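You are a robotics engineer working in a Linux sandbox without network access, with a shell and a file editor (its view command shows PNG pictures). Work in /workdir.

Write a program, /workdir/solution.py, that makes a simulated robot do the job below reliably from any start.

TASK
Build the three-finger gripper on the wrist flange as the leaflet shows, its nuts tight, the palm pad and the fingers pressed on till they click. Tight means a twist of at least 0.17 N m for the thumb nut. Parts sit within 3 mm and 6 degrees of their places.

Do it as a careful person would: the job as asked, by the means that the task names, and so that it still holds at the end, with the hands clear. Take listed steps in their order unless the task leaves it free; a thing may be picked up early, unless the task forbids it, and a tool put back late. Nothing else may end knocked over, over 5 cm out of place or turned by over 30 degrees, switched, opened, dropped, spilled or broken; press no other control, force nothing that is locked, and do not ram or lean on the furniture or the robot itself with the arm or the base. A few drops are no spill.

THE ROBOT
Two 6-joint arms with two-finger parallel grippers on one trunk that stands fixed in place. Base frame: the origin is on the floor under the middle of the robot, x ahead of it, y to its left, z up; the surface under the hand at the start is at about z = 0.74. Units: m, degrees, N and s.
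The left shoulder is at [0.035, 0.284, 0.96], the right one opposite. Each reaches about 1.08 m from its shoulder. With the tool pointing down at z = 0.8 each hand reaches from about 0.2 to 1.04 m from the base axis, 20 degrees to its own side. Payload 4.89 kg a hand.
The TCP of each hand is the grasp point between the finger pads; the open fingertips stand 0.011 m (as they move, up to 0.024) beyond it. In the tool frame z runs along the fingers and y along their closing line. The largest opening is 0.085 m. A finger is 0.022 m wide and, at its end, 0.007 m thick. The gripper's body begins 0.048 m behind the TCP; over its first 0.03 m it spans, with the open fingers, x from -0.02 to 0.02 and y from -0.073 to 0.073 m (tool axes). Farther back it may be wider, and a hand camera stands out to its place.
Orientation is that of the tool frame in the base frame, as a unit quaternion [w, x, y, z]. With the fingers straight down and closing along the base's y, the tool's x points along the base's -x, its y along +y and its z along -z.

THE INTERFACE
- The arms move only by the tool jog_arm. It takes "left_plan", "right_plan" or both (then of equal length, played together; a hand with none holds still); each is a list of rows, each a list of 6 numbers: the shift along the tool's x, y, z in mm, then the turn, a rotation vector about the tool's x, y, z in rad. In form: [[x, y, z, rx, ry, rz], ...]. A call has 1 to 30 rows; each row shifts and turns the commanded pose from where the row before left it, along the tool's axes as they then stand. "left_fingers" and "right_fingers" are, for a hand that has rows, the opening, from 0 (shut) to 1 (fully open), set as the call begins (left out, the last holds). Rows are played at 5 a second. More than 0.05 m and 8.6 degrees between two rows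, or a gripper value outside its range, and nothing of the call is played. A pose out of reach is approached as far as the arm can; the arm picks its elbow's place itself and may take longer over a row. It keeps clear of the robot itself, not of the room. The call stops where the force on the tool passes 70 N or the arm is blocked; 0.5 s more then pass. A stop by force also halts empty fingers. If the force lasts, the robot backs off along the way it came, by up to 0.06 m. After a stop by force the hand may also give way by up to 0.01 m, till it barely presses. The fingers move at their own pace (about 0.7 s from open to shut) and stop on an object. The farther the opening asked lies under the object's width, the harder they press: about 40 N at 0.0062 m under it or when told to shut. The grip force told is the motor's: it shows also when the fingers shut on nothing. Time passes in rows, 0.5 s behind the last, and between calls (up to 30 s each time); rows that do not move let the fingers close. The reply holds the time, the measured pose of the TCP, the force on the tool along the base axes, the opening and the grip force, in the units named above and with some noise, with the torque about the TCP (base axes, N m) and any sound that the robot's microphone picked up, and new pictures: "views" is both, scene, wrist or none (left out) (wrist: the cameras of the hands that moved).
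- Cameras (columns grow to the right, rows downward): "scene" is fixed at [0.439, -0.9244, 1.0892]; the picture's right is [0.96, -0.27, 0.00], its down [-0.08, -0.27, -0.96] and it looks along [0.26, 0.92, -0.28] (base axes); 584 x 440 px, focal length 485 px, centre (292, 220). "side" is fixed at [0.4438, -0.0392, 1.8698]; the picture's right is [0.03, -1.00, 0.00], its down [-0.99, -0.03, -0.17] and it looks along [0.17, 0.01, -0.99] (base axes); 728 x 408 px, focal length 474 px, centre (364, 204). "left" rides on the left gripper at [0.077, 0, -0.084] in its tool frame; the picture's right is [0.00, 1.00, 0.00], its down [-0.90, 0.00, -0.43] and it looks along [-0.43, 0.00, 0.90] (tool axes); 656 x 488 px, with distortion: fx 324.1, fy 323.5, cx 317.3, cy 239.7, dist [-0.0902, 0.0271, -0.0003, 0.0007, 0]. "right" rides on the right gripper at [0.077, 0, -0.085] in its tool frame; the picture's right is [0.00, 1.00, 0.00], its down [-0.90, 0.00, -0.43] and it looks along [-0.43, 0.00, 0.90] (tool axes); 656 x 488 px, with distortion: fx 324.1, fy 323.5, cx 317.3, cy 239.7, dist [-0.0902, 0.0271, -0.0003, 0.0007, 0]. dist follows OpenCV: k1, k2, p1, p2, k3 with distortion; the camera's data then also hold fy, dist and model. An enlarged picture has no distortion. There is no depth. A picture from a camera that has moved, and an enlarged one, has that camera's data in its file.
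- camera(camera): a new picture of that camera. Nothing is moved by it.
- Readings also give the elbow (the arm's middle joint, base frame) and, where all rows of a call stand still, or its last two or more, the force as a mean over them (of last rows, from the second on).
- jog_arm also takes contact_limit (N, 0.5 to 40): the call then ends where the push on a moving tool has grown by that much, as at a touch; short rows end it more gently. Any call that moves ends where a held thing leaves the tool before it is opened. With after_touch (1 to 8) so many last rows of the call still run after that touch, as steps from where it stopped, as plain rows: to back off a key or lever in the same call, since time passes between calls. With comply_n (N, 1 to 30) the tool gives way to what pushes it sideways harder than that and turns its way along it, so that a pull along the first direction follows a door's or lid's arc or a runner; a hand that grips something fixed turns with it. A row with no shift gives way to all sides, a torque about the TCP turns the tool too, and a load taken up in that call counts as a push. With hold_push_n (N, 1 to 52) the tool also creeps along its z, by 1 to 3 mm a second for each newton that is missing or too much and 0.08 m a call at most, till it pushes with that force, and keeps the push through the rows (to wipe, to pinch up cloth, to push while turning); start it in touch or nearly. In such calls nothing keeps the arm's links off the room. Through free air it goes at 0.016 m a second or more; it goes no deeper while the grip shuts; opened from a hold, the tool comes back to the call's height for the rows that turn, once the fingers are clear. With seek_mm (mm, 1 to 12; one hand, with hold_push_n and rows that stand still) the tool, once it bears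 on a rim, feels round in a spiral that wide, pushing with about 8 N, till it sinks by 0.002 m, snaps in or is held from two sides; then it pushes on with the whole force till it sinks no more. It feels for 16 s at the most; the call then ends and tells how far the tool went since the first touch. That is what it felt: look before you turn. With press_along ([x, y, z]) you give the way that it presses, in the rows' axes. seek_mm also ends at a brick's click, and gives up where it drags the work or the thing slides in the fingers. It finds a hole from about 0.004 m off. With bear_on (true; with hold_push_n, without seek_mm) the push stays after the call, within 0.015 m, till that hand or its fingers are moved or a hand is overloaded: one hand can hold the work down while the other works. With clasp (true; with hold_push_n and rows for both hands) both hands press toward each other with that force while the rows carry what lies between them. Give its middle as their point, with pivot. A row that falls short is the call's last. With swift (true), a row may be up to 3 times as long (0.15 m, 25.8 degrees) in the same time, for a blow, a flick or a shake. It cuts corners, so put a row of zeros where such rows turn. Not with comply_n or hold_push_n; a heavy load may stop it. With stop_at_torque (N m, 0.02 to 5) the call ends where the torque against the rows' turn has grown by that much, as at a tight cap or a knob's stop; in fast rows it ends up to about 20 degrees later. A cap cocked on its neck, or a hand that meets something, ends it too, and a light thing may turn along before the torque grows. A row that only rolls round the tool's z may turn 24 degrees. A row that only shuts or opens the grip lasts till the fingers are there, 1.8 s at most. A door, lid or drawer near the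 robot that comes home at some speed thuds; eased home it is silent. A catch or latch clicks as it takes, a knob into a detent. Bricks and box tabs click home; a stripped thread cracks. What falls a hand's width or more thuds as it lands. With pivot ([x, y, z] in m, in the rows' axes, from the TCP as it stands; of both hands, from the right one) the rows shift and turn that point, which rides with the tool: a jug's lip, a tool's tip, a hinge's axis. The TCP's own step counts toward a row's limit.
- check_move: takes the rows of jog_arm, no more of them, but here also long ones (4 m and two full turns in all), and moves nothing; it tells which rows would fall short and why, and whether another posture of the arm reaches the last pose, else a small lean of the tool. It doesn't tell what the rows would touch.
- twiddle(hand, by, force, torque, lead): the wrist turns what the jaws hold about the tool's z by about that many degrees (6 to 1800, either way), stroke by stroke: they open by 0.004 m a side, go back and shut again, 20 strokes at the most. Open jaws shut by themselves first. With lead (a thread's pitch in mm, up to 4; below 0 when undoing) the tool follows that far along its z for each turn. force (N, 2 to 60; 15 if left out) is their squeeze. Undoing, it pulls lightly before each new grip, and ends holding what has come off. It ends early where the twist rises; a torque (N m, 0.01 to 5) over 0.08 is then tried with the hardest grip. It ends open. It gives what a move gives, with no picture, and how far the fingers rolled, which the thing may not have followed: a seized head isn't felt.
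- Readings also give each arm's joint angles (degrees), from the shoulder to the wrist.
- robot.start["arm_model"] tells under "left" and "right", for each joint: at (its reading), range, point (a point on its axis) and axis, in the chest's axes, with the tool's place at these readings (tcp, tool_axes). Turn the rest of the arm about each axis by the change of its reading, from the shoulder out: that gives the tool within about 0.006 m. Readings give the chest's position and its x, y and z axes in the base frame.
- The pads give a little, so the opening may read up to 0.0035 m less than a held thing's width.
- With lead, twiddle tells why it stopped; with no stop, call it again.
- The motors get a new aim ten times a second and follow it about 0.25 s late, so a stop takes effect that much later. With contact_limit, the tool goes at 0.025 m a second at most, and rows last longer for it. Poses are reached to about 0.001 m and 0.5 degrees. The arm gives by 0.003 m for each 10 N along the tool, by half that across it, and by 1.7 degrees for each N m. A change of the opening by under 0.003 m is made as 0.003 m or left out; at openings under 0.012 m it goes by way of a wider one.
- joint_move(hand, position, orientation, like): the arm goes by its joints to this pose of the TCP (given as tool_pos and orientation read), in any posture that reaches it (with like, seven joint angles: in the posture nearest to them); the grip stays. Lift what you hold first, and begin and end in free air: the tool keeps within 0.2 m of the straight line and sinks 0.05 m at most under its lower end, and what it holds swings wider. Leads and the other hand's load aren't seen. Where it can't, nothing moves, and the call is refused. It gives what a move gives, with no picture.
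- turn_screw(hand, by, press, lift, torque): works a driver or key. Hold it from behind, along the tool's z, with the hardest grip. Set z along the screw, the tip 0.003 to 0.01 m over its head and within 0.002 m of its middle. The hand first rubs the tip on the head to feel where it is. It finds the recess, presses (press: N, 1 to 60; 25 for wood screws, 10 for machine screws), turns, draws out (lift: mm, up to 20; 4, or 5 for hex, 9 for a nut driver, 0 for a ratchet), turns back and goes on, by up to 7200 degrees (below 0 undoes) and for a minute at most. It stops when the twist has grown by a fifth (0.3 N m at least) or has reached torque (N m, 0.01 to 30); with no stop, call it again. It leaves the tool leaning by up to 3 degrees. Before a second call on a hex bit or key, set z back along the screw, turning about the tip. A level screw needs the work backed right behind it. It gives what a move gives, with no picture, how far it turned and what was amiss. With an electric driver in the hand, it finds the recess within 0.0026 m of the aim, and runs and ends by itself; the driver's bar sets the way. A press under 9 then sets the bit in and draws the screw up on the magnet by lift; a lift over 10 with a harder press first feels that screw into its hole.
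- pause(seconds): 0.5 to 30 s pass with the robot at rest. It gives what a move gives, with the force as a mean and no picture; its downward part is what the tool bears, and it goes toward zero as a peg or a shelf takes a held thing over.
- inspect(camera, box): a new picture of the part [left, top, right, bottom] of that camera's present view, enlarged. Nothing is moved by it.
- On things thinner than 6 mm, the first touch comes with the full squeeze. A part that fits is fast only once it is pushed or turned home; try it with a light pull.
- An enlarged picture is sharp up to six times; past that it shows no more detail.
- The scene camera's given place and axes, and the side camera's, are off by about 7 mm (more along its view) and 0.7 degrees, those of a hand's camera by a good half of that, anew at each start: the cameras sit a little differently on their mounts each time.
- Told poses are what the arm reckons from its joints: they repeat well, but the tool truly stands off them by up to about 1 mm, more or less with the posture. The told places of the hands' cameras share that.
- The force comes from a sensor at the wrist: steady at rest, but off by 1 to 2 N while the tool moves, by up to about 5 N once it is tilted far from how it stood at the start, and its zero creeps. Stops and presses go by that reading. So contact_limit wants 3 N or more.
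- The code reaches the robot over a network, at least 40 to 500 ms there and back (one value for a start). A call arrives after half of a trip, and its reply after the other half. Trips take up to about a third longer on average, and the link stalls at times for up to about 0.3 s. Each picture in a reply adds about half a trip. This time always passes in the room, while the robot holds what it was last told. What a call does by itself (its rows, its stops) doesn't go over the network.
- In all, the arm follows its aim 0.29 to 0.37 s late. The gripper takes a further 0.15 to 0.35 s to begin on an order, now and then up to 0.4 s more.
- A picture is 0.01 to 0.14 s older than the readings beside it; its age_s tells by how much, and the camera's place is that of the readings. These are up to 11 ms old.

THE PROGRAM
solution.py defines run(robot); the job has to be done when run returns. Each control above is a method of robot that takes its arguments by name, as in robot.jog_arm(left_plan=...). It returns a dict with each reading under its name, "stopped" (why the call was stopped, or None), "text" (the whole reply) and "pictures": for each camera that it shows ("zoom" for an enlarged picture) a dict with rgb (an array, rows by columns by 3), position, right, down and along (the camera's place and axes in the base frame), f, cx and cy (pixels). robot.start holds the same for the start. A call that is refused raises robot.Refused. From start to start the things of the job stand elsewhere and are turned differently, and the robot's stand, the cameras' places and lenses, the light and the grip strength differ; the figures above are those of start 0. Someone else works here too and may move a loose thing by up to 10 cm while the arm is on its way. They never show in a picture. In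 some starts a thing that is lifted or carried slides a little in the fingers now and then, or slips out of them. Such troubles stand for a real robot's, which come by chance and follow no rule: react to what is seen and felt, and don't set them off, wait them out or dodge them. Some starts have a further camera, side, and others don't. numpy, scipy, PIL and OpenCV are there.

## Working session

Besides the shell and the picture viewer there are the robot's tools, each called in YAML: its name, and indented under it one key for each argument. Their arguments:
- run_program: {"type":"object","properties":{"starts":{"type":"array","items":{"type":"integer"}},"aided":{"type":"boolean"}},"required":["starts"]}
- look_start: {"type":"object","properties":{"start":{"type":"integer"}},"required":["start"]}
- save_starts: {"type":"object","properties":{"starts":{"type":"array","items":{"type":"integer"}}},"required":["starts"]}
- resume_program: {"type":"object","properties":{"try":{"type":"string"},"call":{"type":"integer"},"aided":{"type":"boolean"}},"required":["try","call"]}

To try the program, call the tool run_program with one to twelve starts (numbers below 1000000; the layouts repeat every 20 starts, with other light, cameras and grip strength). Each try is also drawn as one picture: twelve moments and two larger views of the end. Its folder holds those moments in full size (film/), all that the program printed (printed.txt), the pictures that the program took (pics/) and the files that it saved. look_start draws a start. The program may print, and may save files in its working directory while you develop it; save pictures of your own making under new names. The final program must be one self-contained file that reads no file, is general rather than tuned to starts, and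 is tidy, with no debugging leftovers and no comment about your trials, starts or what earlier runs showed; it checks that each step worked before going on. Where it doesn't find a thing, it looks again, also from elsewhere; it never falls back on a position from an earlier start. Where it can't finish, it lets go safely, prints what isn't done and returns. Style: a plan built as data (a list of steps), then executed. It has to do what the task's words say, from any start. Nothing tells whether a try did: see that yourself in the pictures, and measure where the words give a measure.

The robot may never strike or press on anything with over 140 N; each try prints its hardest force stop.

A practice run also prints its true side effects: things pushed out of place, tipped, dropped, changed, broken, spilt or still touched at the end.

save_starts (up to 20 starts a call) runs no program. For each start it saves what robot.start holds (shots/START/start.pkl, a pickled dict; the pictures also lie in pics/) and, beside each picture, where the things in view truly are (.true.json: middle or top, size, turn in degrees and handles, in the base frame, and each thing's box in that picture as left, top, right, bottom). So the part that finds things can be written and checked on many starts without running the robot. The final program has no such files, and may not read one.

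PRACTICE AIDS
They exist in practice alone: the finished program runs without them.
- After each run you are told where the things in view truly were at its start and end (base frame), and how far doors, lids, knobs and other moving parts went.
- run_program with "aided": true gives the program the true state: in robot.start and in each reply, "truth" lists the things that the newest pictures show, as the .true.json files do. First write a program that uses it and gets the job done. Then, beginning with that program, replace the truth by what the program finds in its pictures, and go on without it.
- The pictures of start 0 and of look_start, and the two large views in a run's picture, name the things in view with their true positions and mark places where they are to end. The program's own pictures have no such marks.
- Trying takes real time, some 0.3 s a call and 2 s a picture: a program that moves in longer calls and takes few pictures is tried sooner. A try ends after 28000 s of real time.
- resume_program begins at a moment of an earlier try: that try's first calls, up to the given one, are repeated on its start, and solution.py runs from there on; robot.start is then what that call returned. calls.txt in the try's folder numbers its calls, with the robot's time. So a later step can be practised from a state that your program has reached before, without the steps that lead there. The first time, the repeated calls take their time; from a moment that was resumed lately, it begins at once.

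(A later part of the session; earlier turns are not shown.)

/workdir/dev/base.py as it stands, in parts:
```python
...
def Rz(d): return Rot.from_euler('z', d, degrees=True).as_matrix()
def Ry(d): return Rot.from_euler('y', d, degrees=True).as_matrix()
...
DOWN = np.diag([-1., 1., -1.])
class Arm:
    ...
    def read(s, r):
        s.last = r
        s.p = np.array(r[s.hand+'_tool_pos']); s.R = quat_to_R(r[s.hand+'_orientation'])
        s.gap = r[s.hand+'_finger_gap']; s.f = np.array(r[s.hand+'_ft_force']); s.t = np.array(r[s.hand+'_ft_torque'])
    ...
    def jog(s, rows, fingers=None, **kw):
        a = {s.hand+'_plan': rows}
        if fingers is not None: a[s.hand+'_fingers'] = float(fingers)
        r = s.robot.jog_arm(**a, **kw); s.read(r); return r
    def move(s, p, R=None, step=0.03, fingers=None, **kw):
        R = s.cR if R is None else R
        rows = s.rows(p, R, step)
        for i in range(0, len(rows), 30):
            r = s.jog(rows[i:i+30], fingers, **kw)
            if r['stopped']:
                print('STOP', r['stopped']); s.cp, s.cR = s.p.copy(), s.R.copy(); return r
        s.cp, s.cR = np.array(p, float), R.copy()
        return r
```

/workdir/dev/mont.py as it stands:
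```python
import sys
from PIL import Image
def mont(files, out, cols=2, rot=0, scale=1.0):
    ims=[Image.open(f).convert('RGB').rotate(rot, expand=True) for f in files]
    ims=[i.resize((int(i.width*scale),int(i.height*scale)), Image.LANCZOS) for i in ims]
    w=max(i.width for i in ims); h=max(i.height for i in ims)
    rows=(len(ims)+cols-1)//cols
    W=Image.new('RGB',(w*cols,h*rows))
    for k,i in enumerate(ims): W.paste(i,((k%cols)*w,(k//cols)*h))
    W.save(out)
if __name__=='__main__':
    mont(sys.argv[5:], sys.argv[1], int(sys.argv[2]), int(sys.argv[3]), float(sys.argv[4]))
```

View /tmp/a.png

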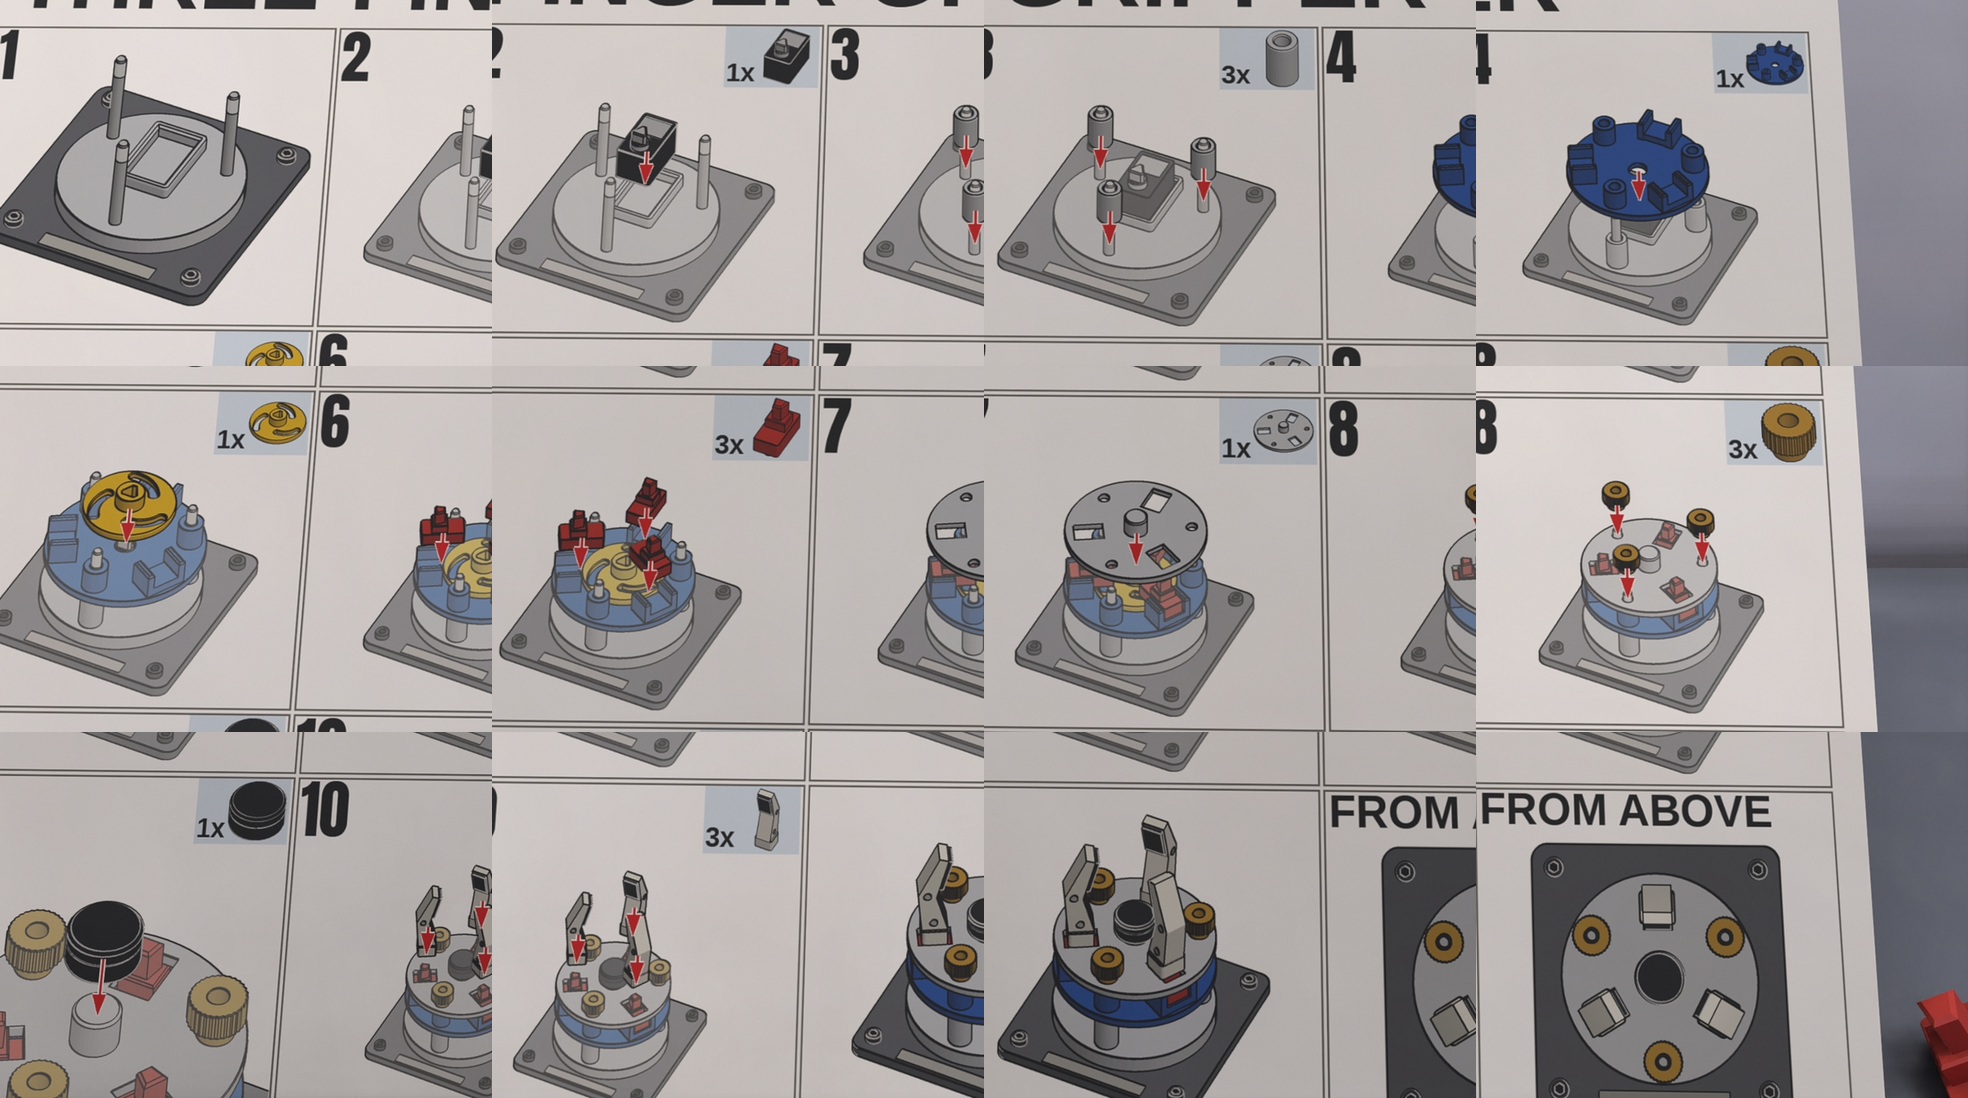

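```bash
cd /workdir; python3 - <<'EOF'
import json,glob
for s in range(20):
    T={}
    for f in glob.glob(f'shots/{s}/pics/*.true.json'):
        d=json.load(open(f))
        for t in d['things']:
            T[(t['name'],tuple(t['centre']))]=t
        if s==0: print(d.keys(), set(k for t in d['things'] for k in t))
    print(s, len(T))
    for n in sorted(set(k[0] for k in T)):
        print('   ',n, ' | '.join(f"{t['centre'][0]:.2f},{t['centre'][1]:.2f},{t['centre'][2]:.3f} t{t['tilt']}" for k,t in T.items() if k[0]==n)) if (s<3 or n in('gripper finger','finger slider') or any(t['tilt']>2 for k,t in T.items() if k[0]==n)) else None
EOF
```

```text
dict_keys(['time_s', 'things']) {'centre', 'foot_top_z', 'name', 'size', 'box', 'tilt', 'yaw'}
dict_keys(['time_s', 'things']) {'centre', 'foot_top_z', 'name', 'size', 'box', 'tilt', 'yaw'}
dict_keys(['time_s', 'things']) {'centre', 'foot_top_z', 'name', 'size', 'box', 'tilt', 'yaw'}
dict_keys(['time_s', 'things']) {'centre', 'foot_top_z', 'name', 'size', 'box', 'tilt', 'yaw'}
0 16
    cam disc 0.72,0.37,0.749 t0
    cover plate 0.82,-0.18,0.751 t0
    finger slider 0.56,-0.40,0.756 t35 | 0.96,-0.33,0.756 t35 | 0.95,-0.22,0.756 t35
    gripper finger 0.60,-0.01,0.750 t92 | 0.62,-0.10,0.753 t90
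    guide plate 0.77,0.15,0.752 t0
    palm pad 0.84,-0.31,0.748 t0
    servo motor 0.76,0.28,0.761 t0
    spacer sleeve 0.65,0.22,0.754 t0 | 0.57,0.14,0.754 t0 | 0.67,0.26,0.754 t0
    thumb nut 0.85,-0.04,0.749 t0 | 0.75,-0.38,0.749 t0 | 0.55,-0.16,0.749 t0
1 16
    cam disc 0.71,0.32,0.749 t0
    cover plate 0.75,-0.21,0.751 t0
    finger slider 0.77,0.02,0.757 t17 | 0.69,-0.34,0.756 t35 | 0.74,-0.08,0.761 t0
    gripper finger 0.53,-0.17,0.750 t92 | 0.51,-0.31,0.755 t98
    guide plate 0.69,0.14,0.752 t0
    palm pad 0.95,-0.30,0.748 t0
    servo motor 0.57,0.16,0.761 t0
    spacer sleeve 0.51,0.19,0.754 t0 | 0.80,0.20,0.754 t0 | 0.51,-0.04,0.754 t0
    thumb nut 0.56,-0.41,0.749 t0 | 0.76,-0.37,0.749 t0 | 0.59,-0.09,0.749 t3
2 16
    cam disc 0.80,0.31,0.749 t0
    cover plate 0.91,-0.22,0.751 t0
    finger slider 0.61,0.20,0.750 t90 | 0.78,-0.27,0.756 t35 | 0.72,-0.10,0.756 t35
    gripper finger 0.84,-0.03,0.750 t92 | 0.74,0.06,0.758 t92
    guide plate 0.51,0.19,0.752 t0
    palm pad 0.47,-0.18,0.748 t0
    servo motor 0.62,0.29,0.761 t0
    spacer sleeve 0.74,0.22,0.754 t0 | 0.51,0.51,0.754 t0 | 0.80,0.21,0.754 t0
    thumb nut 0.83,-0.12,0.749 t0 | 0.52,-0.28,0.749 t0 | 0.79,-0.20,0.749 t0
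3 16
    finger slider 0.68,-0.24,0.756 t35 | 0.43,0.01,0.756 t35 | 0.50,0.04,0.756 t35
    gripper finger 0.56,-0.32,0.750 t92 | 0.58,-0.01,0.750 t92
4 16
    finger slider 0.72,-0.11,0.756 t35 | 0.40,-0.10,0.756 t35 | 0.36,-0.42,0.756 t35
    gripper finger 0.48,-0.11,0.755 t98 | 0.41,-0.38,0.750 t92
5 16
    finger slider 0.51,0.01,0.756 t35 | 0.43,-0.25,0.756 t35 | 0.57,-0.10,0.760 t7
    gripper finger 0.73,0.01,0.754 t85 | 0.66,-0.38,0.750 t92
6 16
    finger slider 0.52,0.09,0.750 t90 | 0.43,-0.19,0.756 t35 | 0.83,-0.35,0.756 t35
    gripper finger 0.65,-0.35,0.750 t92 | 0.81,-0.23,0.750 t92
7 16
    finger slider 0.64,0.19,0.756 t35 | 0.57,0.11,0.756 t35 | 0.64,-0.33,0.756 t35
    gripper finger 0.58,-0.02,0.750 t92 | 0.89,-0.33,0.750 t92
8 16
    finger slider 0.45,-0.14,0.756 t35 | 0.69,-0.36,0.756 t35 | 0.45,-0.31,0.756 t35
    gripper finger 0.77,-0.13,0.750 t92 | 0.84,-0.34,0.750 t92
9 16
    finger slider 0.56,0.06,0.756 t35 | 0.58,0.12,0.756 t35 | 0.96,-0.20,0.756 t35
    gripper finger 0.91,-0.29,0.750 t92 | 0.84,0.14,0.750 t92
10 16
    finger slider 0.81,-0.16,0.756 t35 | 0.39,-0.03,0.756 t35 | 0.39,-0.13,0.756 t35
    gripper finger 0.46,0.23,0.750 t92 | 0.41,-0.30,0.750 t92
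11 16
    finger slider 0.47,0.02,0.756 t35 | 0.46,-0.12,0.756 t35 | 0.69,-0.43,0.756 t35
    gripper finger 0.73,-0.30,0.750 t92 | 0.56,-0.14,0.756 t100
12 16
    finger slider 0.52,0.09,0.756 t35 | 0.44,0.04,0.756 t35 | 0.43,-0.37,0.756 t35
    gripper finger 0.81,-0.37,0.750 t92 | 0.78,0.01,0.750 t92
    thumb nut 0.87,-0.31,0.749 t0 | 0.52,-0.38,0.749 t0 | 0.56,-0.10,0.749 t4
13 16
    finger slider 0.82,-0.03,0.756 t35 | 0.56,-0.07,0.756 t35 | 0.67,-0.04,0.761 t0
    gripper finger 0.68,-0.35,0.750 t92 | 0.79,-0.33,0.750 t92
14 16
    finger slider 0.68,-0.45,0.756 t35 | 0.59,0.05,0.756 t35 | 0.87,-0.11,0.760 t7
    gripper finger 0.59,-0.37,0.750 t92 | 0.68,-0.10,0.755 t99
    thumb nut 0.58,-0.07,0.749 t0 | 1.05,-0.38,0.749 t0 | 0.84,0.03,0.749 t4
15 16
    finger slider 0.79,0.10,0.756 t35 | 0.91,-0.36,0.756 t35 | 0.64,-0.38,0.756 t35
    gripper finger 0.53,-0.08,0.750 t92 | 0.83,0.01,0.750 t92
16 16
    finger slider 0.59,-0.04,0.756 t35 | 0.58,-0.12,0.756 t35 | 0.66,-0.34,0.756 t35
    gripper finger 0.90,-0.01,0.750 t92 | 0.70,0.01,0.758 t92
17 16
    finger slider 0.58,-0.35,0.756 t35 | 0.62,0.23,0.756 t35 | 0.63,-0.03,0.758 t14
    gripper finger 0.62,0.07,0.753 t90 | 0.82,-0.29,0.750 t92
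18 16
    finger slider 0.75,0.02,0.761 t0 | 0.56,-0.03,0.756 t35 | 0.49,-0.20,0.756 t35
    gripper finger 0.51,0.14,0.750 t92 | 0.50,-0.13,0.750 t92
19 16
    finger slider 0.79,0.04,0.756 t35 | 0.51,-0.29,0.756 t35 | 0.52,0.01,0.756 t35
    gripper finger 0.78,0.18,0.750 t92 | 0.47,0.10,0.750 t92
```

look_start:
  start: 1

```text
clock: 0.0
left_tool_pos: [0.5234, 0.2013, 1.0725]
left_orientation: [0.0, -0.001, 1.0, 0.0]
left_ft_force: [0.0, 0.0, 0.0]
left_ft_torque: [0.0, 0.0, 0.0]
left_finger_gap: 0.0851
left_gripper_force: 0.1
left_joint angles: [10.1, 1.2, 0.0, 99.1, 100.4, 90.0, 10.2]
left_elbow: [0.0669, 0.4122, 1.3852]
right_tool_pos: [0.5431, -0.329, 1.1213]
right_orientation: [0.0, 0.0, 1.0, 0.0]
right_ft_force: [0.0, 0.0, 0.0]
right_ft_torque: [0.0, 0.0, 0.0]
right_finger_gap: 0.0851
right_gripper_force: 0.0
right_joint angles: [-5.2, -2.5, 0.0, 95.6, 93.1, 90.0, -5.2]
right_elbow: [0.042, -0.4109, 1.385]
chest position: [0.0001, -0.0001, 0.9599]
chest axes: [[1.0, 0.0004, 0.0], [-0.0004, 1.0, 0.0], [0.0, 0.0, 1.0]]
pictures: runs/004_start1/pics/000_scene.png, runs/004_start1/pics/000_right.png, runs/004_start1/pics/000_left.png, runs/004_start1/pics/000_side.png
```

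```bash
cd /workdir; cat >> dev/base.py <<'EOF'

def project(pic, P):
    P = np.atleast_2d(P) - pic['position']
    z = P @ pic['along']; x = P @ pic['right'] / z; y = P @ pic['down'] / z
    if 'dist' in pic:
        k1, k2, p1, p2, k3 = pic['dist']; r2 = x*x+y*y
        g = 1+k1*r2+k2*r2*r2+k3*r2**3
        x, y = x*g+2*p1*x*y+p2*(r2+2*x*x), y*g+p1*(r2+2*y*y)+2*p2*x*y
    return np.stack([pic['cx']+pic['f']*x, pic['cy']+pic.get('fy', pic['f'])*y], 1)
CAMP = np.array([0.077,0,-0.0845]); CAMA = np.array([-0.43,0,0.903])
def view(arm, target, dist, yaw, obl, radius, up=0.0):
    """camera looks at the target from obl degrees off the vertical"""
    R = Rz(yaw) @ DOWN @ Ry(25.46-obl-up)
    d = Rz(yaw) @ np.array([math.sin(math.radians(obl)),0,-math.cos(math.radians(obl))])
    cam = np.array(target) - d*dist
    p = cam - R @ CAMP
    if np.linalg.norm(p[:2]-arm.cp[:2])>0.02:
        h = max(arm.cp[2], p[2], 0.88)
        if h>arm.cp[2]+0.002: arm.move([arm.cp[0],arm.cp[1],h])
        arm.move([p[0],p[1],h], R)
    arm.move(p, R)
    arm.jog([[0]*6]*2)
    w = 324*radius/dist
    u, v = 317, 240-324*math.tan(math.radians(-up))*-1
    r = arm.robot.inspect(camera=arm.hand, box=[int(u-w*1.344),int(v-w),int(u+w*1.344),int(v+w)])
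    return r['pictures']['zoom']
EOF
cat dev/base.py > solution.py; cat >> solution.py <<'EOF'
def run(robot):
    R = Arm(robot, 'right'); L = Arm(robot, 'left')
    R.move([0.5,-0.4,1.1])
    import pickle
    out={}
    def tour(arm, name, c, dist, rad, views):
        for k,(yaw,obl) in enumerate(views):
            p=view(arm,c,dist,yaw,obl,rad)
            p['tool_p']=arm.p; p['tool_R']=arm.R; p['hand']=arm.hand
            out[f'{name}_{k}']=p
            cv2.imwrite(f'v_{name}_{k}.png',p['rgb'][...,::-1])
    V=[(0,0),(0,40),(80,40),(-80,40)]
    tour(L,'servo',[0.76,0.278,0.765],0.19,0.036,V)
    tour(L,'cam',[0.717,0.366,0.75],0.18,0.042,V)
    tour(L,'sleeve',[0.572,0.144,0.755],0.17,0.028,V[:2])
    tour(L,'guide',[0.773,0.147,0.752],0.2,0.07,V)
    L.move([0.6,0.2,1.0]);L.move([0.5,0.4,1.1],DOWN)
    tour(R,'flange',[0.725,-0.01,0.77],0.26,0.09,V)
    tour(R,'cover',[0.819,-0.183,0.751],0.2,0.07,V[:2])
    tour(R,'pad',[0.84,-0.314,0.748],0.17,0.028,[(0,0),(0,55)])
    tour(R,'nut',[0.751,-0.381,0.749],0.17,0.028,[(0,0),(0,55)])
    tour(R,'slider',[0.565,-0.4,0.756],0.17,0.028,[(33,0),(33,50),(123,50),(-57,50)])
    tour(R,'finger',[0.6,-0.01,0.75],0.2,0.04,[(8,0),(8,45),(98,45),(-82,45)])
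    tour(R,'board',[0.665,-0.23,0.75],0.24,0.08,[(0,0),(0,45)])
    pickle.dump(out,open('views0.pkl','wb'))
EOF
```

```text
(no output)
```

run_program:
  starts: [0]

```text
start 0: the program ran to its end; ended at 248 s after 166 calls; force stops 0; side effects: none; picture: runs/005_start0/film.png
truly, at the start (base frame, m): servo motor middle [0.76, 0.278, 0.761], turned -52.0 degrees; spacer sleeve middle [0.648, 0.22, 0.754], turned 179.0 degrees; spacer sleeve middle [0.572, 0.144, 0.754], turned -96.0 degrees; spacer sleeve middle [0.666, 0.262, 0.754], turned 47.0 degrees; guide plate middle [0.773, 0.147, 0.752], turned -172.0 degrees; cam disc middle [0.717, 0.366, 0.749], turned 161.0 degrees; finger slider middle [0.565, -0.4, 0.756], turned 123.0 degrees; finger slider middle [0.965, -0.328, 0.756], turned 94.0 degrees; finger slider middle [0.955, -0.219, 0.756], turned -96.0 degrees; cover plate middle [0.819, -0.183, 0.751], turned -13.0 degrees; thumb nut middle [0.846, -0.044, 0.749], turned -114.0 degrees; thumb nut middle [0.751, -0.381, 0.749], turned 15.0 degrees; thumb nut middle [0.553, -0.161, 0.749], turned -168.0 degrees; palm pad middle [0.84, -0.314, 0.748], turned -80.0 degrees; gripper finger middle [0.6, -0.01, 0.75], turned 98.0 degrees; gripper finger middle [0.619, -0.104, 0.753], turned -82.0 degrees
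truly, at the end (base frame, m): servo motor middle [0.855, 0.26, 0.761], turned -45.0 degrees; spacer sleeve middle [0.648, 0.22, 0.754], turned 179.0 degrees; spacer sleeve middle [0.572, 0.144, 0.754], turned -96.0 degrees; spacer sleeve middle [0.666, 0.262, 0.754], turned 47.0 degrees; guide plate middle [0.773, 0.147, 0.752], turned -172.0 degrees; cam disc middle [0.717, 0.366, 0.749], turned 161.0 degrees; finger slider middle [0.565, -0.4, 0.756], turned 123.0 degrees; finger slider middle [0.965, -0.328, 0.756], turned 94.0 degrees; finger slider middle [0.955, -0.219, 0.756], turned -96.0 degrees; cover plate middle [0.819, -0.183, 0.751], turned -13.0 degrees; thumb nut middle [0.846, -0.044, 0.749], turned -114.0 degrees; thumb nut middle [0.751, -0.381, 0.749], turned 15.0 degrees; thumb nut middle [0.553, -0.161, 0.749], turned -168.0 degrees; palm pad middle [0.84, -0.314, 0.748], turned -80.0 degrees; gripper finger middle [0.6, -0.01, 0.75], turned 98.0 degrees; gripper finger middle [0.619, -0.104, 0.753], turned -82.0 degrees
```

```bash
cd /workdir; ls . runs/005_start0 | head -80; D=runs/005_start0; [ -f $D/v_cam_0.png ] || D=.; python3 dev/mont.py /tmp/a.png 3 0 1 $D/v_flange_*.png $D/v_cover_*.png;  python3 dev/mont.py /tmp/b.png 3 0 1 $D/v_cam_[012].png $D/v_guide_[012].png; python3 dev/mont.py /tmp/c.png 4 0 0.75 $D/v_slider_*.png $D/v_finger_*.png; python3 dev/mont.py /tmp/d.png 4 0 0.6 $D/v_servo_*.png $D/v_sleeve_*.png $D/v_pad*.png $D/v_nut*.png $D/v_board*.png
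```

```text
.:
dev
pics
runs
shots
solution.py
start0

runs/005_start0:
calls.txt
film
film.png
pics
printed.txt
solution.py
v_board_0.png
v_board_1.png
v_cam_0.png
v_cam_1.png
v_cam_2.png
v_cam_3.png
v_cover_0.png
v_cover_1.png
v_finger_0.png
v_finger_1.png
v_finger_2.png
v_finger_3.png
v_flange_0.png
v_flange_1.png
v_flange_2.png
v_flange_3.png
v_guide_0.png
v_guide_1.png
v_guide_2.png
v_guide_3.png
v_nut_0.png
v_nut_1.png
v_pad_0.png
v_pad_1.png
v_servo_0.png
v_servo_1.png
v_servo_2.png
v_servo_3.png
v_sleeve_0.png
v_sleeve_1.png
v_slider_0.png
v_slider_1.png
v_slider_2.png
v_slider_3.png
views0.pkl
```

View /tmp/a.png

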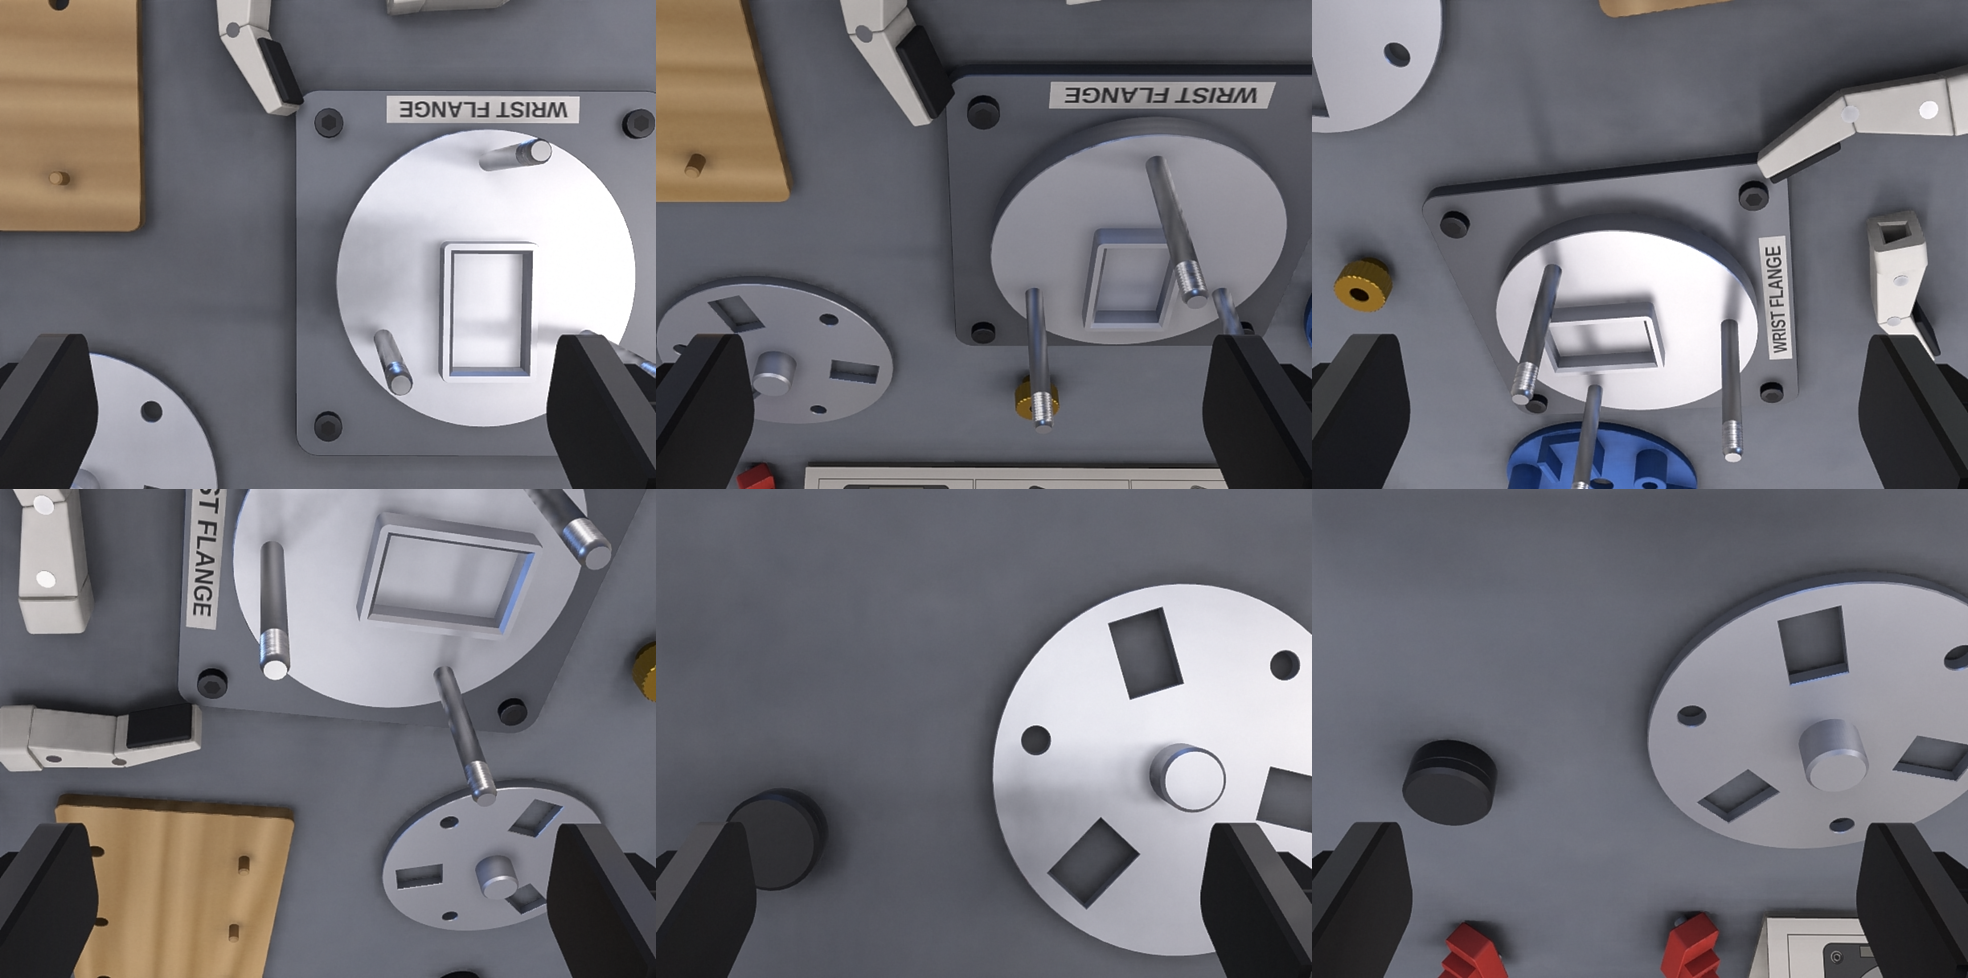

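View /tmp/b.png

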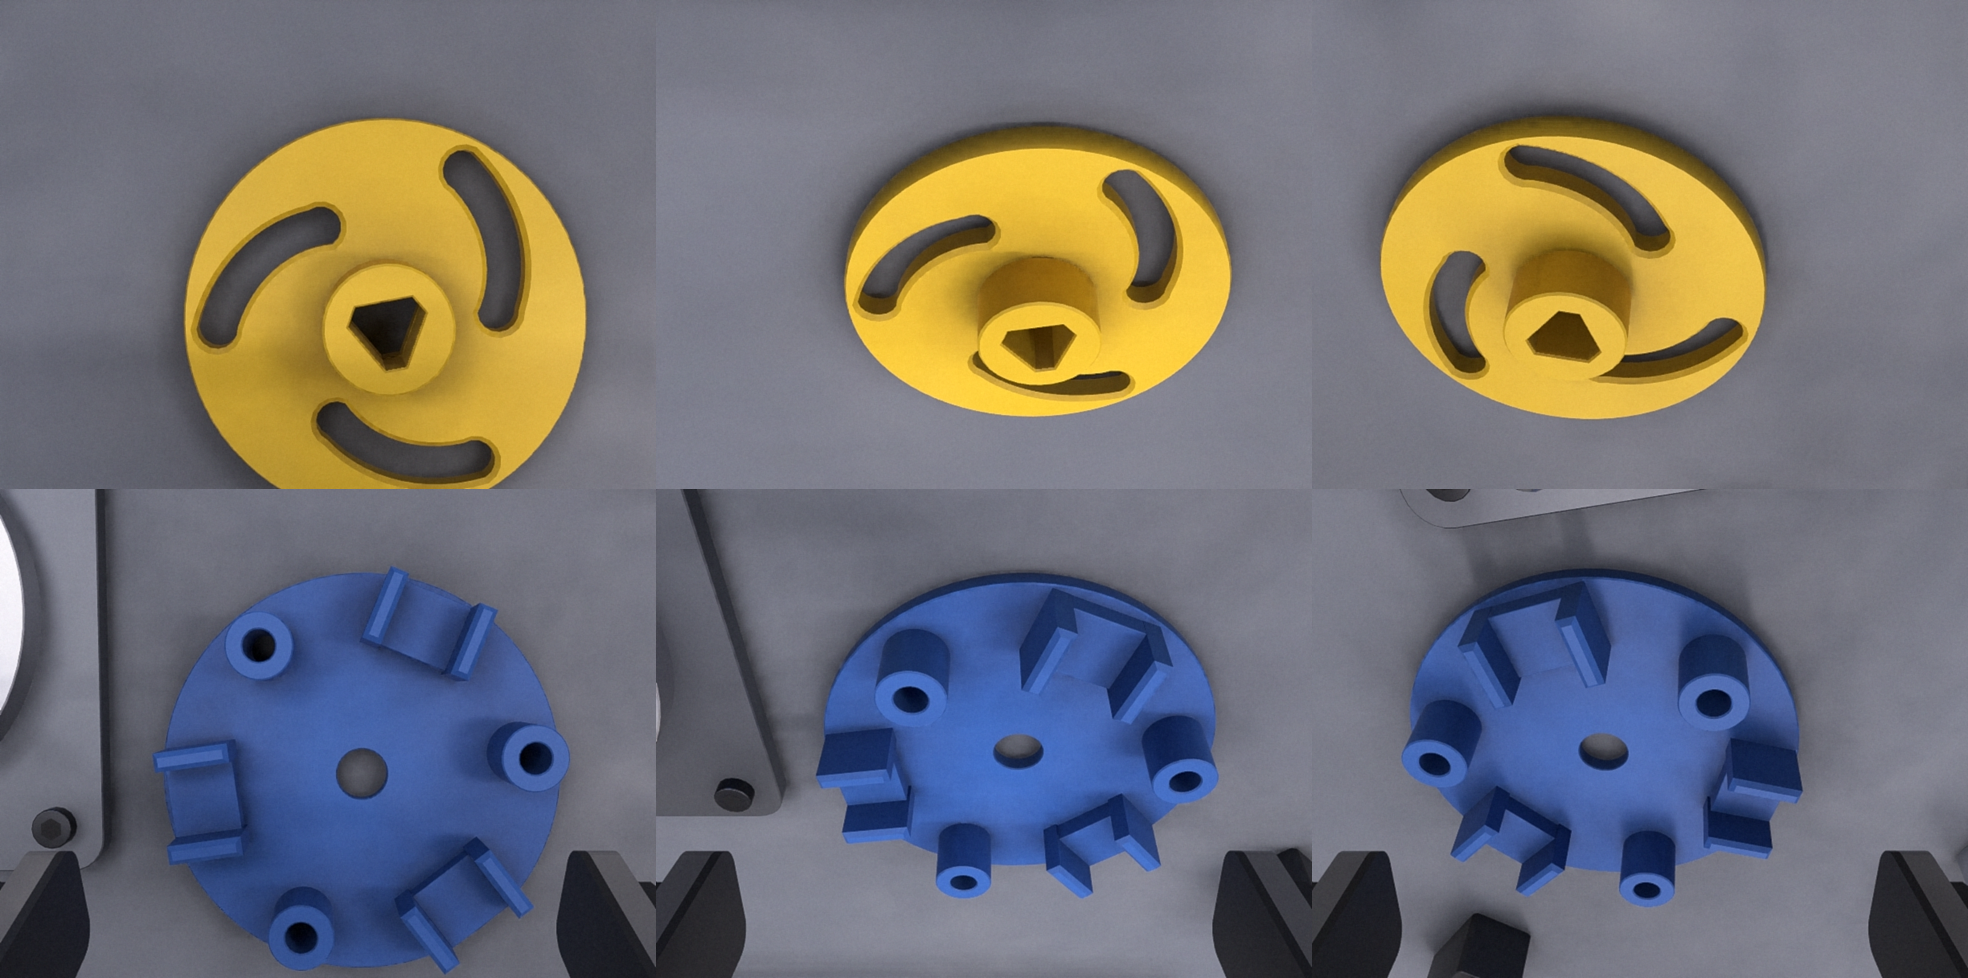

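View /tmp/c.png

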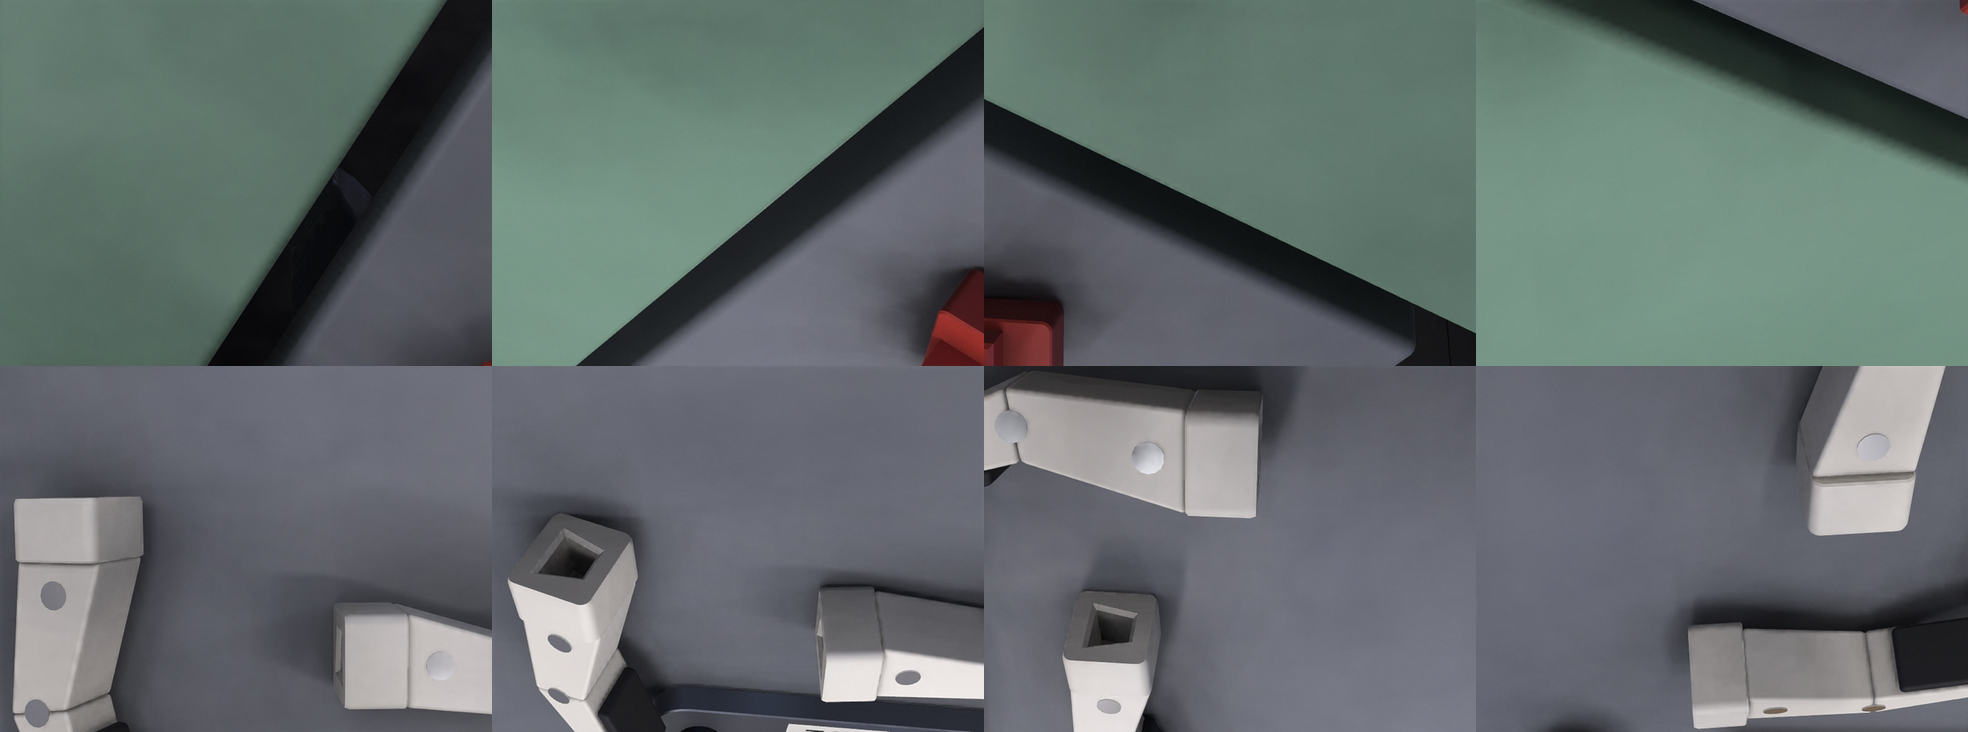

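View /tmp/d.png

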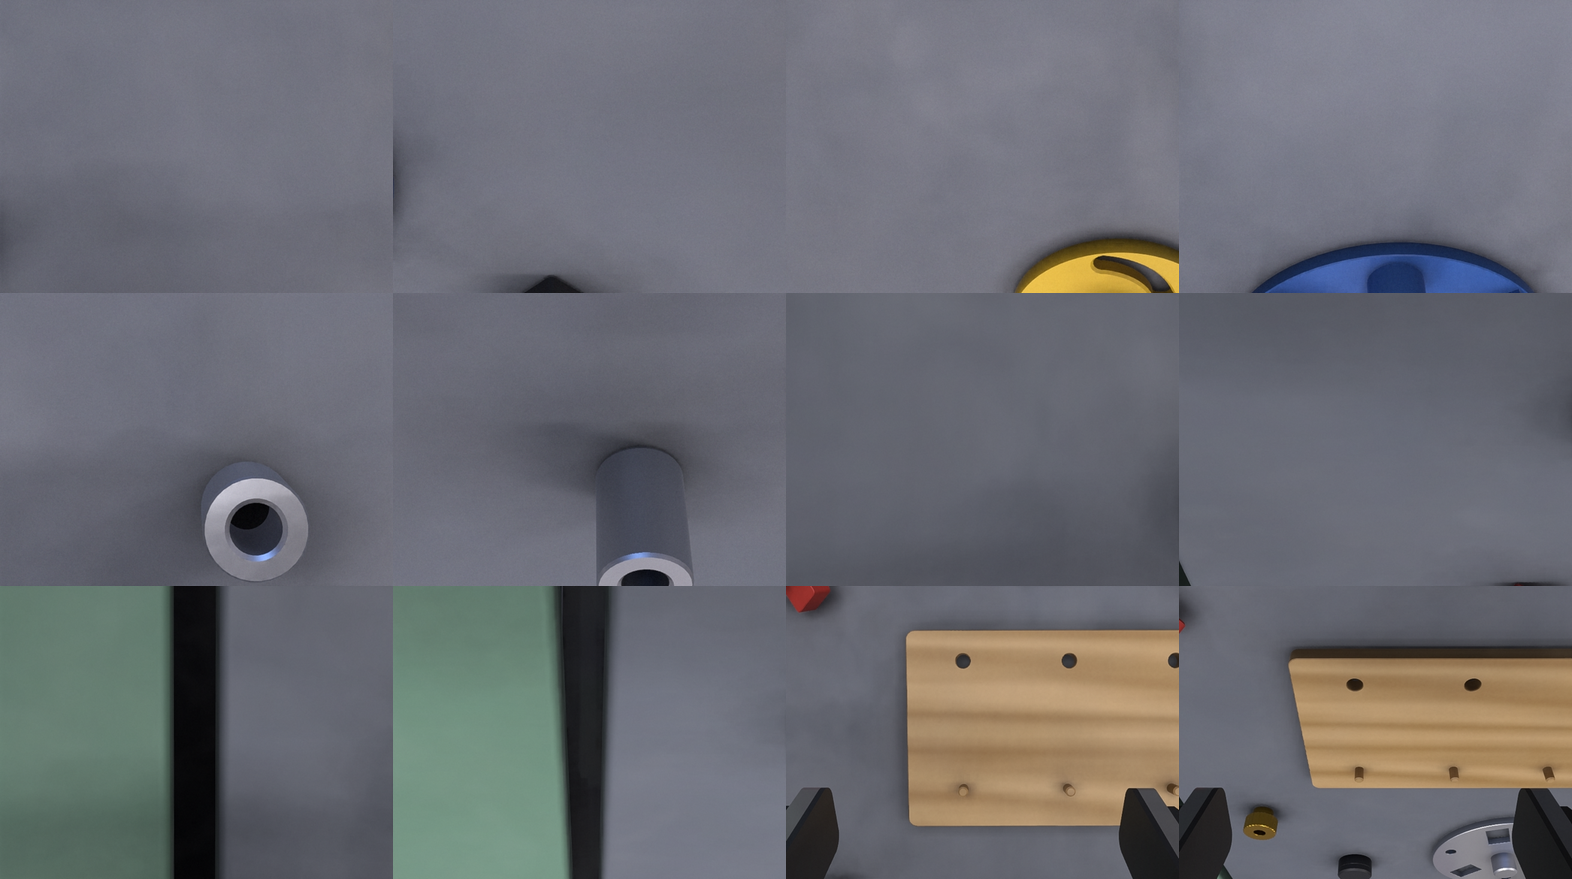

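```bash
cd /workdir; cat runs/005_start0/printed.txt; python3 - <<'EOF'
import pickle, numpy as np
np.set_printoptions(precision=4,suppress=True)
d=pickle.load(open('runs/005_start0/views0.pkl','rb'))
T=dict(servo=([0.76,0.278,0.765],.19),cam=([0.717,0.366,0.75],.18),sleeve=([0.572,0.144,0.755],.17),guide=([0.773,0.147,0.752],.2),flange=([0.725,-0.01,0.77],.26),cover=([0.819,-0.183,0.751],.2),pad=([0.84,-0.314,0.748],.17),nut=([0.751,-0.381,0.749],.17),slider=([0.565,-0.4,0.756],.17),finger=([0.6,-0.01,0.75],.2),board=([0.665,-0.23,0.75],.24))
for k,p in d.items():
    c,dist=T[k.split('_')[0]]
    print(k, p['position']+dist*p['along']-c, p['along'], p['tool_R'].T@(p['position']-p['tool_p']))
EOF
```

```text
servo_0 [-0.0138 -0.0116 -0.0013] [ 0.0609 -0.0018 -0.9981] [ 0.0768 -0.0004 -0.0852]
servo_1 [-0.0143 -0.0115 -0.0007] [ 0.6866 -0.0007 -0.727 ] [ 0.0766 -0.0004 -0.085 ]
servo_2 [-0.0146 -0.0111 -0.0004] [ 0.1564  0.6325 -0.7586] [ 0.0771 -0.0001 -0.0853]
servo_3 [-0.0144 -0.0118 -0.001 ] [ 0.1555 -0.633  -0.7584] [ 0.0763  0.0003 -0.0851]
cam_0 [-0.0136 -0.0116 -0.004 ] [ 0.06    0.0012 -0.9982] [ 0.0768 -0.0003 -0.0846]
cam_1 [-0.014  -0.0112 -0.0037] [ 0.685   0.003  -0.7286] [ 0.0765 -0.0003 -0.085 ]
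cam_2 [-0.0139 -0.0112 -0.0035] [ 0.156   0.6328 -0.7585] [ 0.0771 -0.0002 -0.0852]
cam_3 [-0.0143 -0.0114 -0.0035] [ 0.155  -0.6329 -0.7585] [ 0.0767 -0.0003 -0.0847]
sleeve_0 [-0.0134 -0.0111 -0.0122] [ 0.0601  0.0045 -0.9982] [ 0.0769 -0.0007 -0.0848]
sleeve_1 [-0.0128 -0.0113 -0.012 ] [ 0.6872  0.0007 -0.7265] [ 0.0765 -0.0003 -0.0848]
guide_0 [-0.0128 -0.0109  0.0004] [ 0.0622  0.0012 -0.9981] [ 0.0772 -0.0001 -0.0851]
guide_1 [-0.0132 -0.0115 -0.0002] [ 0.6878 -0.0043 -0.7259] [ 0.0768 -0.0003 -0.0849]
guide_2 [-0.0131 -0.0114  0.0001] [ 0.1556  0.6336 -0.7578] [ 0.0772 -0.0003 -0.0851]
guide_3 [-0.0132 -0.011   0.0004] [ 0.1572 -0.6335 -0.7576] [ 0.0762 -0.     -0.0851]
flange_0 [-0.0182 -0.0644 -0.0021] [ 0.0771  0.0022 -0.9971] [ 0.0764  0.001  -0.0849]
flange_1 [-0.0186 -0.0642 -0.0021] [ 0.699   0.0035 -0.7151] [ 0.0763  0.0007 -0.0847]
flange_2 [-0.0176 -0.0633 -0.0015] [ 0.1733  0.6369 -0.7512] [ 0.0758 -0.0003 -0.0844]
flange_3 [-0.018  -0.0648 -0.0016] [ 0.1706 -0.637  -0.7518] [ 0.0772  0.0008 -0.0851]
cover_0 [-0.0166 -0.064   0.0051] [ 0.0795  0.0009 -0.9968] [ 0.0761  0.0008 -0.0851]
cover_1 [-0.0174 -0.0641  0.0049] [ 0.6988  0.0007 -0.7153] [ 0.0764  0.0007 -0.0846]
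pad_0 [-0.0169 -0.064   0.0059] [ 0.0787  0.0018 -0.9969] [ 0.0764  0.0006 -0.0848]
pad_1 [-0.0169 -0.064   0.0065] [ 0.8598  0.003  -0.5108] [ 0.0762  0.0004 -0.0841]
nut_0 [-0.0166 -0.064  -0.0008] [ 0.0778  0.0031 -0.9969] [ 0.0762  0.0008 -0.0846]
nut_1 [-0.0171 -0.0631 -0.0006] [ 0.8599  0.0032 -0.5105] [ 0.0761  0.0008 -0.0846]
slider_0 [-0.0173 -0.0635 -0.0152] [ 0.0796  0.004  -0.9969] [ 0.0763  0.0006 -0.0848]
slider_1 [-0.0169 -0.0639 -0.0148] [ 0.6904  0.415  -0.5925] [ 0.076   0.0004 -0.0841]
slider_2 [-0.017  -0.064  -0.0146] [-0.3647  0.6432 -0.6733] [ 0.0766 -0.0008 -0.0844]
slider_3 [-0.0173 -0.0643 -0.0143] [ 0.462  -0.6449 -0.6088] [ 0.0769  0.0013 -0.085 ]
finger_0 [-0.0162 -0.0642 -0.012 ] [ 0.0775 -0.0001 -0.9969] [ 0.0763  0.0006 -0.0847]
finger_1 [-0.0166 -0.0639 -0.0117] [ 0.752   0.0984 -0.6518] [ 0.0764  0.0008 -0.0849]
finger_2 [-0.0168 -0.0638 -0.0113] [-0.0456  0.7016 -0.7111] [ 0.0761 -0.0008 -0.0846]
finger_3 [-0.0166 -0.0638 -0.0116] [ 0.1513 -0.699  -0.699 ] [ 0.0773  0.0008 -0.0851]
board_0 [-0.0167 -0.0642 -0.0064] [ 0.0785  0.002  -0.9969] [ 0.0762  0.0008 -0.085 ]
board_1 [-0.0175 -0.0646 -0.0067] [ 0.7587 -0.001  -0.6515] [ 0.0766  0.0008 -0.0846]
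```

```bash
cd /workdir; python3 - <<'EOF'
s=open('dev/base.py').read()
a=s.index("    def move(s"); b=s.index("def project")
s=s[:a]+'''    def move(s, p, R=None, step=0.03, fingers=None, tol=0.002, **kw):
        R = s.R if R is None else R
        for k in range(4):
            s.cp, s.cR = s.p.copy(), s.R.copy()
            rows = s.rows(p, R, step)+[[0.]*6]
            for i in range(0, len(rows), 30):
                r = s.jog(rows[i:i+30], fingers, **kw)
                if r['stopped']:
                    print('STOP', r['stopped']); s.cp, s.cR = s.p.copy(), s.R.copy(); return r
            e = s.p-np.array(p); a = np.degrees(Rot.from_matrix(s.R@R.T).as_rotvec())
            if getattr(s,'verbose',0): print(k, np.round(e*1000,1), np.round(a,2))
            if np.linalg.norm(e)<tol and np.linalg.norm(a)<1: break
        s.cp, s.cR = s.p.copy(), s.R.copy()
        return r

'''+s[b:]
s=s.replace("h = max(arm.cp[2], p[2], 0.88)","h = max(p[2], 0.90)").replace("    arm.jog([[0]*6]*2)\n","")
open('dev/base.py','w').write(s)
EOF
cat dev/base.py > solution.py; cat >> solution.py <<'EOF'
def run(robot):
    R = Arm(robot, 'right'); L = Arm(robot, 'left')
    R.move([0.5,-0.4,1.1]); L.move([0.7,0.25,0.95])
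    import pickle
    out={}
    def tour(arm, name, c, dist, rad, views):
        for k,(yaw,obl) in enumerate(views):
            p=view(arm,c,dist,yaw,obl,rad)
            p['tool_p']=arm.p; p['tool_R']=arm.R; p['hand']=arm.hand; p['joints']=arm.last[arm.hand+'_joint angles']
            out[f'{name}_{k}']=p
            cv2.imwrite(f'v_{name}_{k}.png',p['rgb'][...,::-1])
    V=[(0,0),(0,45),(80,45),(-80,45)]
    L.verbose=1
    tour(L,'cam',[0.717,0.366,0.75],0.18,0.04,V)
    L.verbose=0
    tour(L,'sleeve',[0.572,0.144,0.755],0.17,0.028,[(0,0),(0,45),(-60,60)])
    tour(L,'guide',[0.773,0.147,0.752],0.22,0.066,V)
    L.move([0.7,0.25,1.05],DOWN)
    r=robot.camera(camera='left')
    c=[t for t in r['truth'] if t['name']=='servo motor'][0] if isinstance(r['truth'],list) else [t for t in r['truth']['things'] if t['name']=='servo motor'][0]
    print(c)
    y=c['yaw']
    tour(L,'servo',np.array(c['centre'])+[0,0,0.002],0.19,0.034,[(y,0),(y,55),(y+90,55),(y+45,25)])
    L.move([0.6,0.2,1.0]);L.move([0.5,0.4,1.1],DOWN)
    R.move([0.6,-0.1,1.0])
    tour(R,'flange',[0.727,-0.005,0.785],0.28,0.085,[(0,0),(0,45),(80,45),(-80,45),(40,25)])
    tour(R,'cover',[0.819,-0.183,0.751],0.22,0.066,[(0,0),(0,50),(80,45)])
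    tour(R,'pad',[0.84,-0.314,0.748],0.17,0.028,[(0,0),(0,55),(80,55)])
    tour(R,'nut',[0.751,-0.381,0.749],0.17,0.028,[(0,0),(0,45),(80,62)])
    tour(R,'slider',[0.565,-0.4,0.756],0.17,0.028,[(33,0),(33,55),(123,55),(-57,55),(33,30),(-12,50),(78,50)])
    tour(R,'finger',[0.6,-0.01,0.75],0.2,0.036,[(8,0),(8,50),(98,50),(-82,40),(53,35)])
    pickle.dump(out,open('views0.pkl','wb'))
EOF
```

```text
(no output)
```

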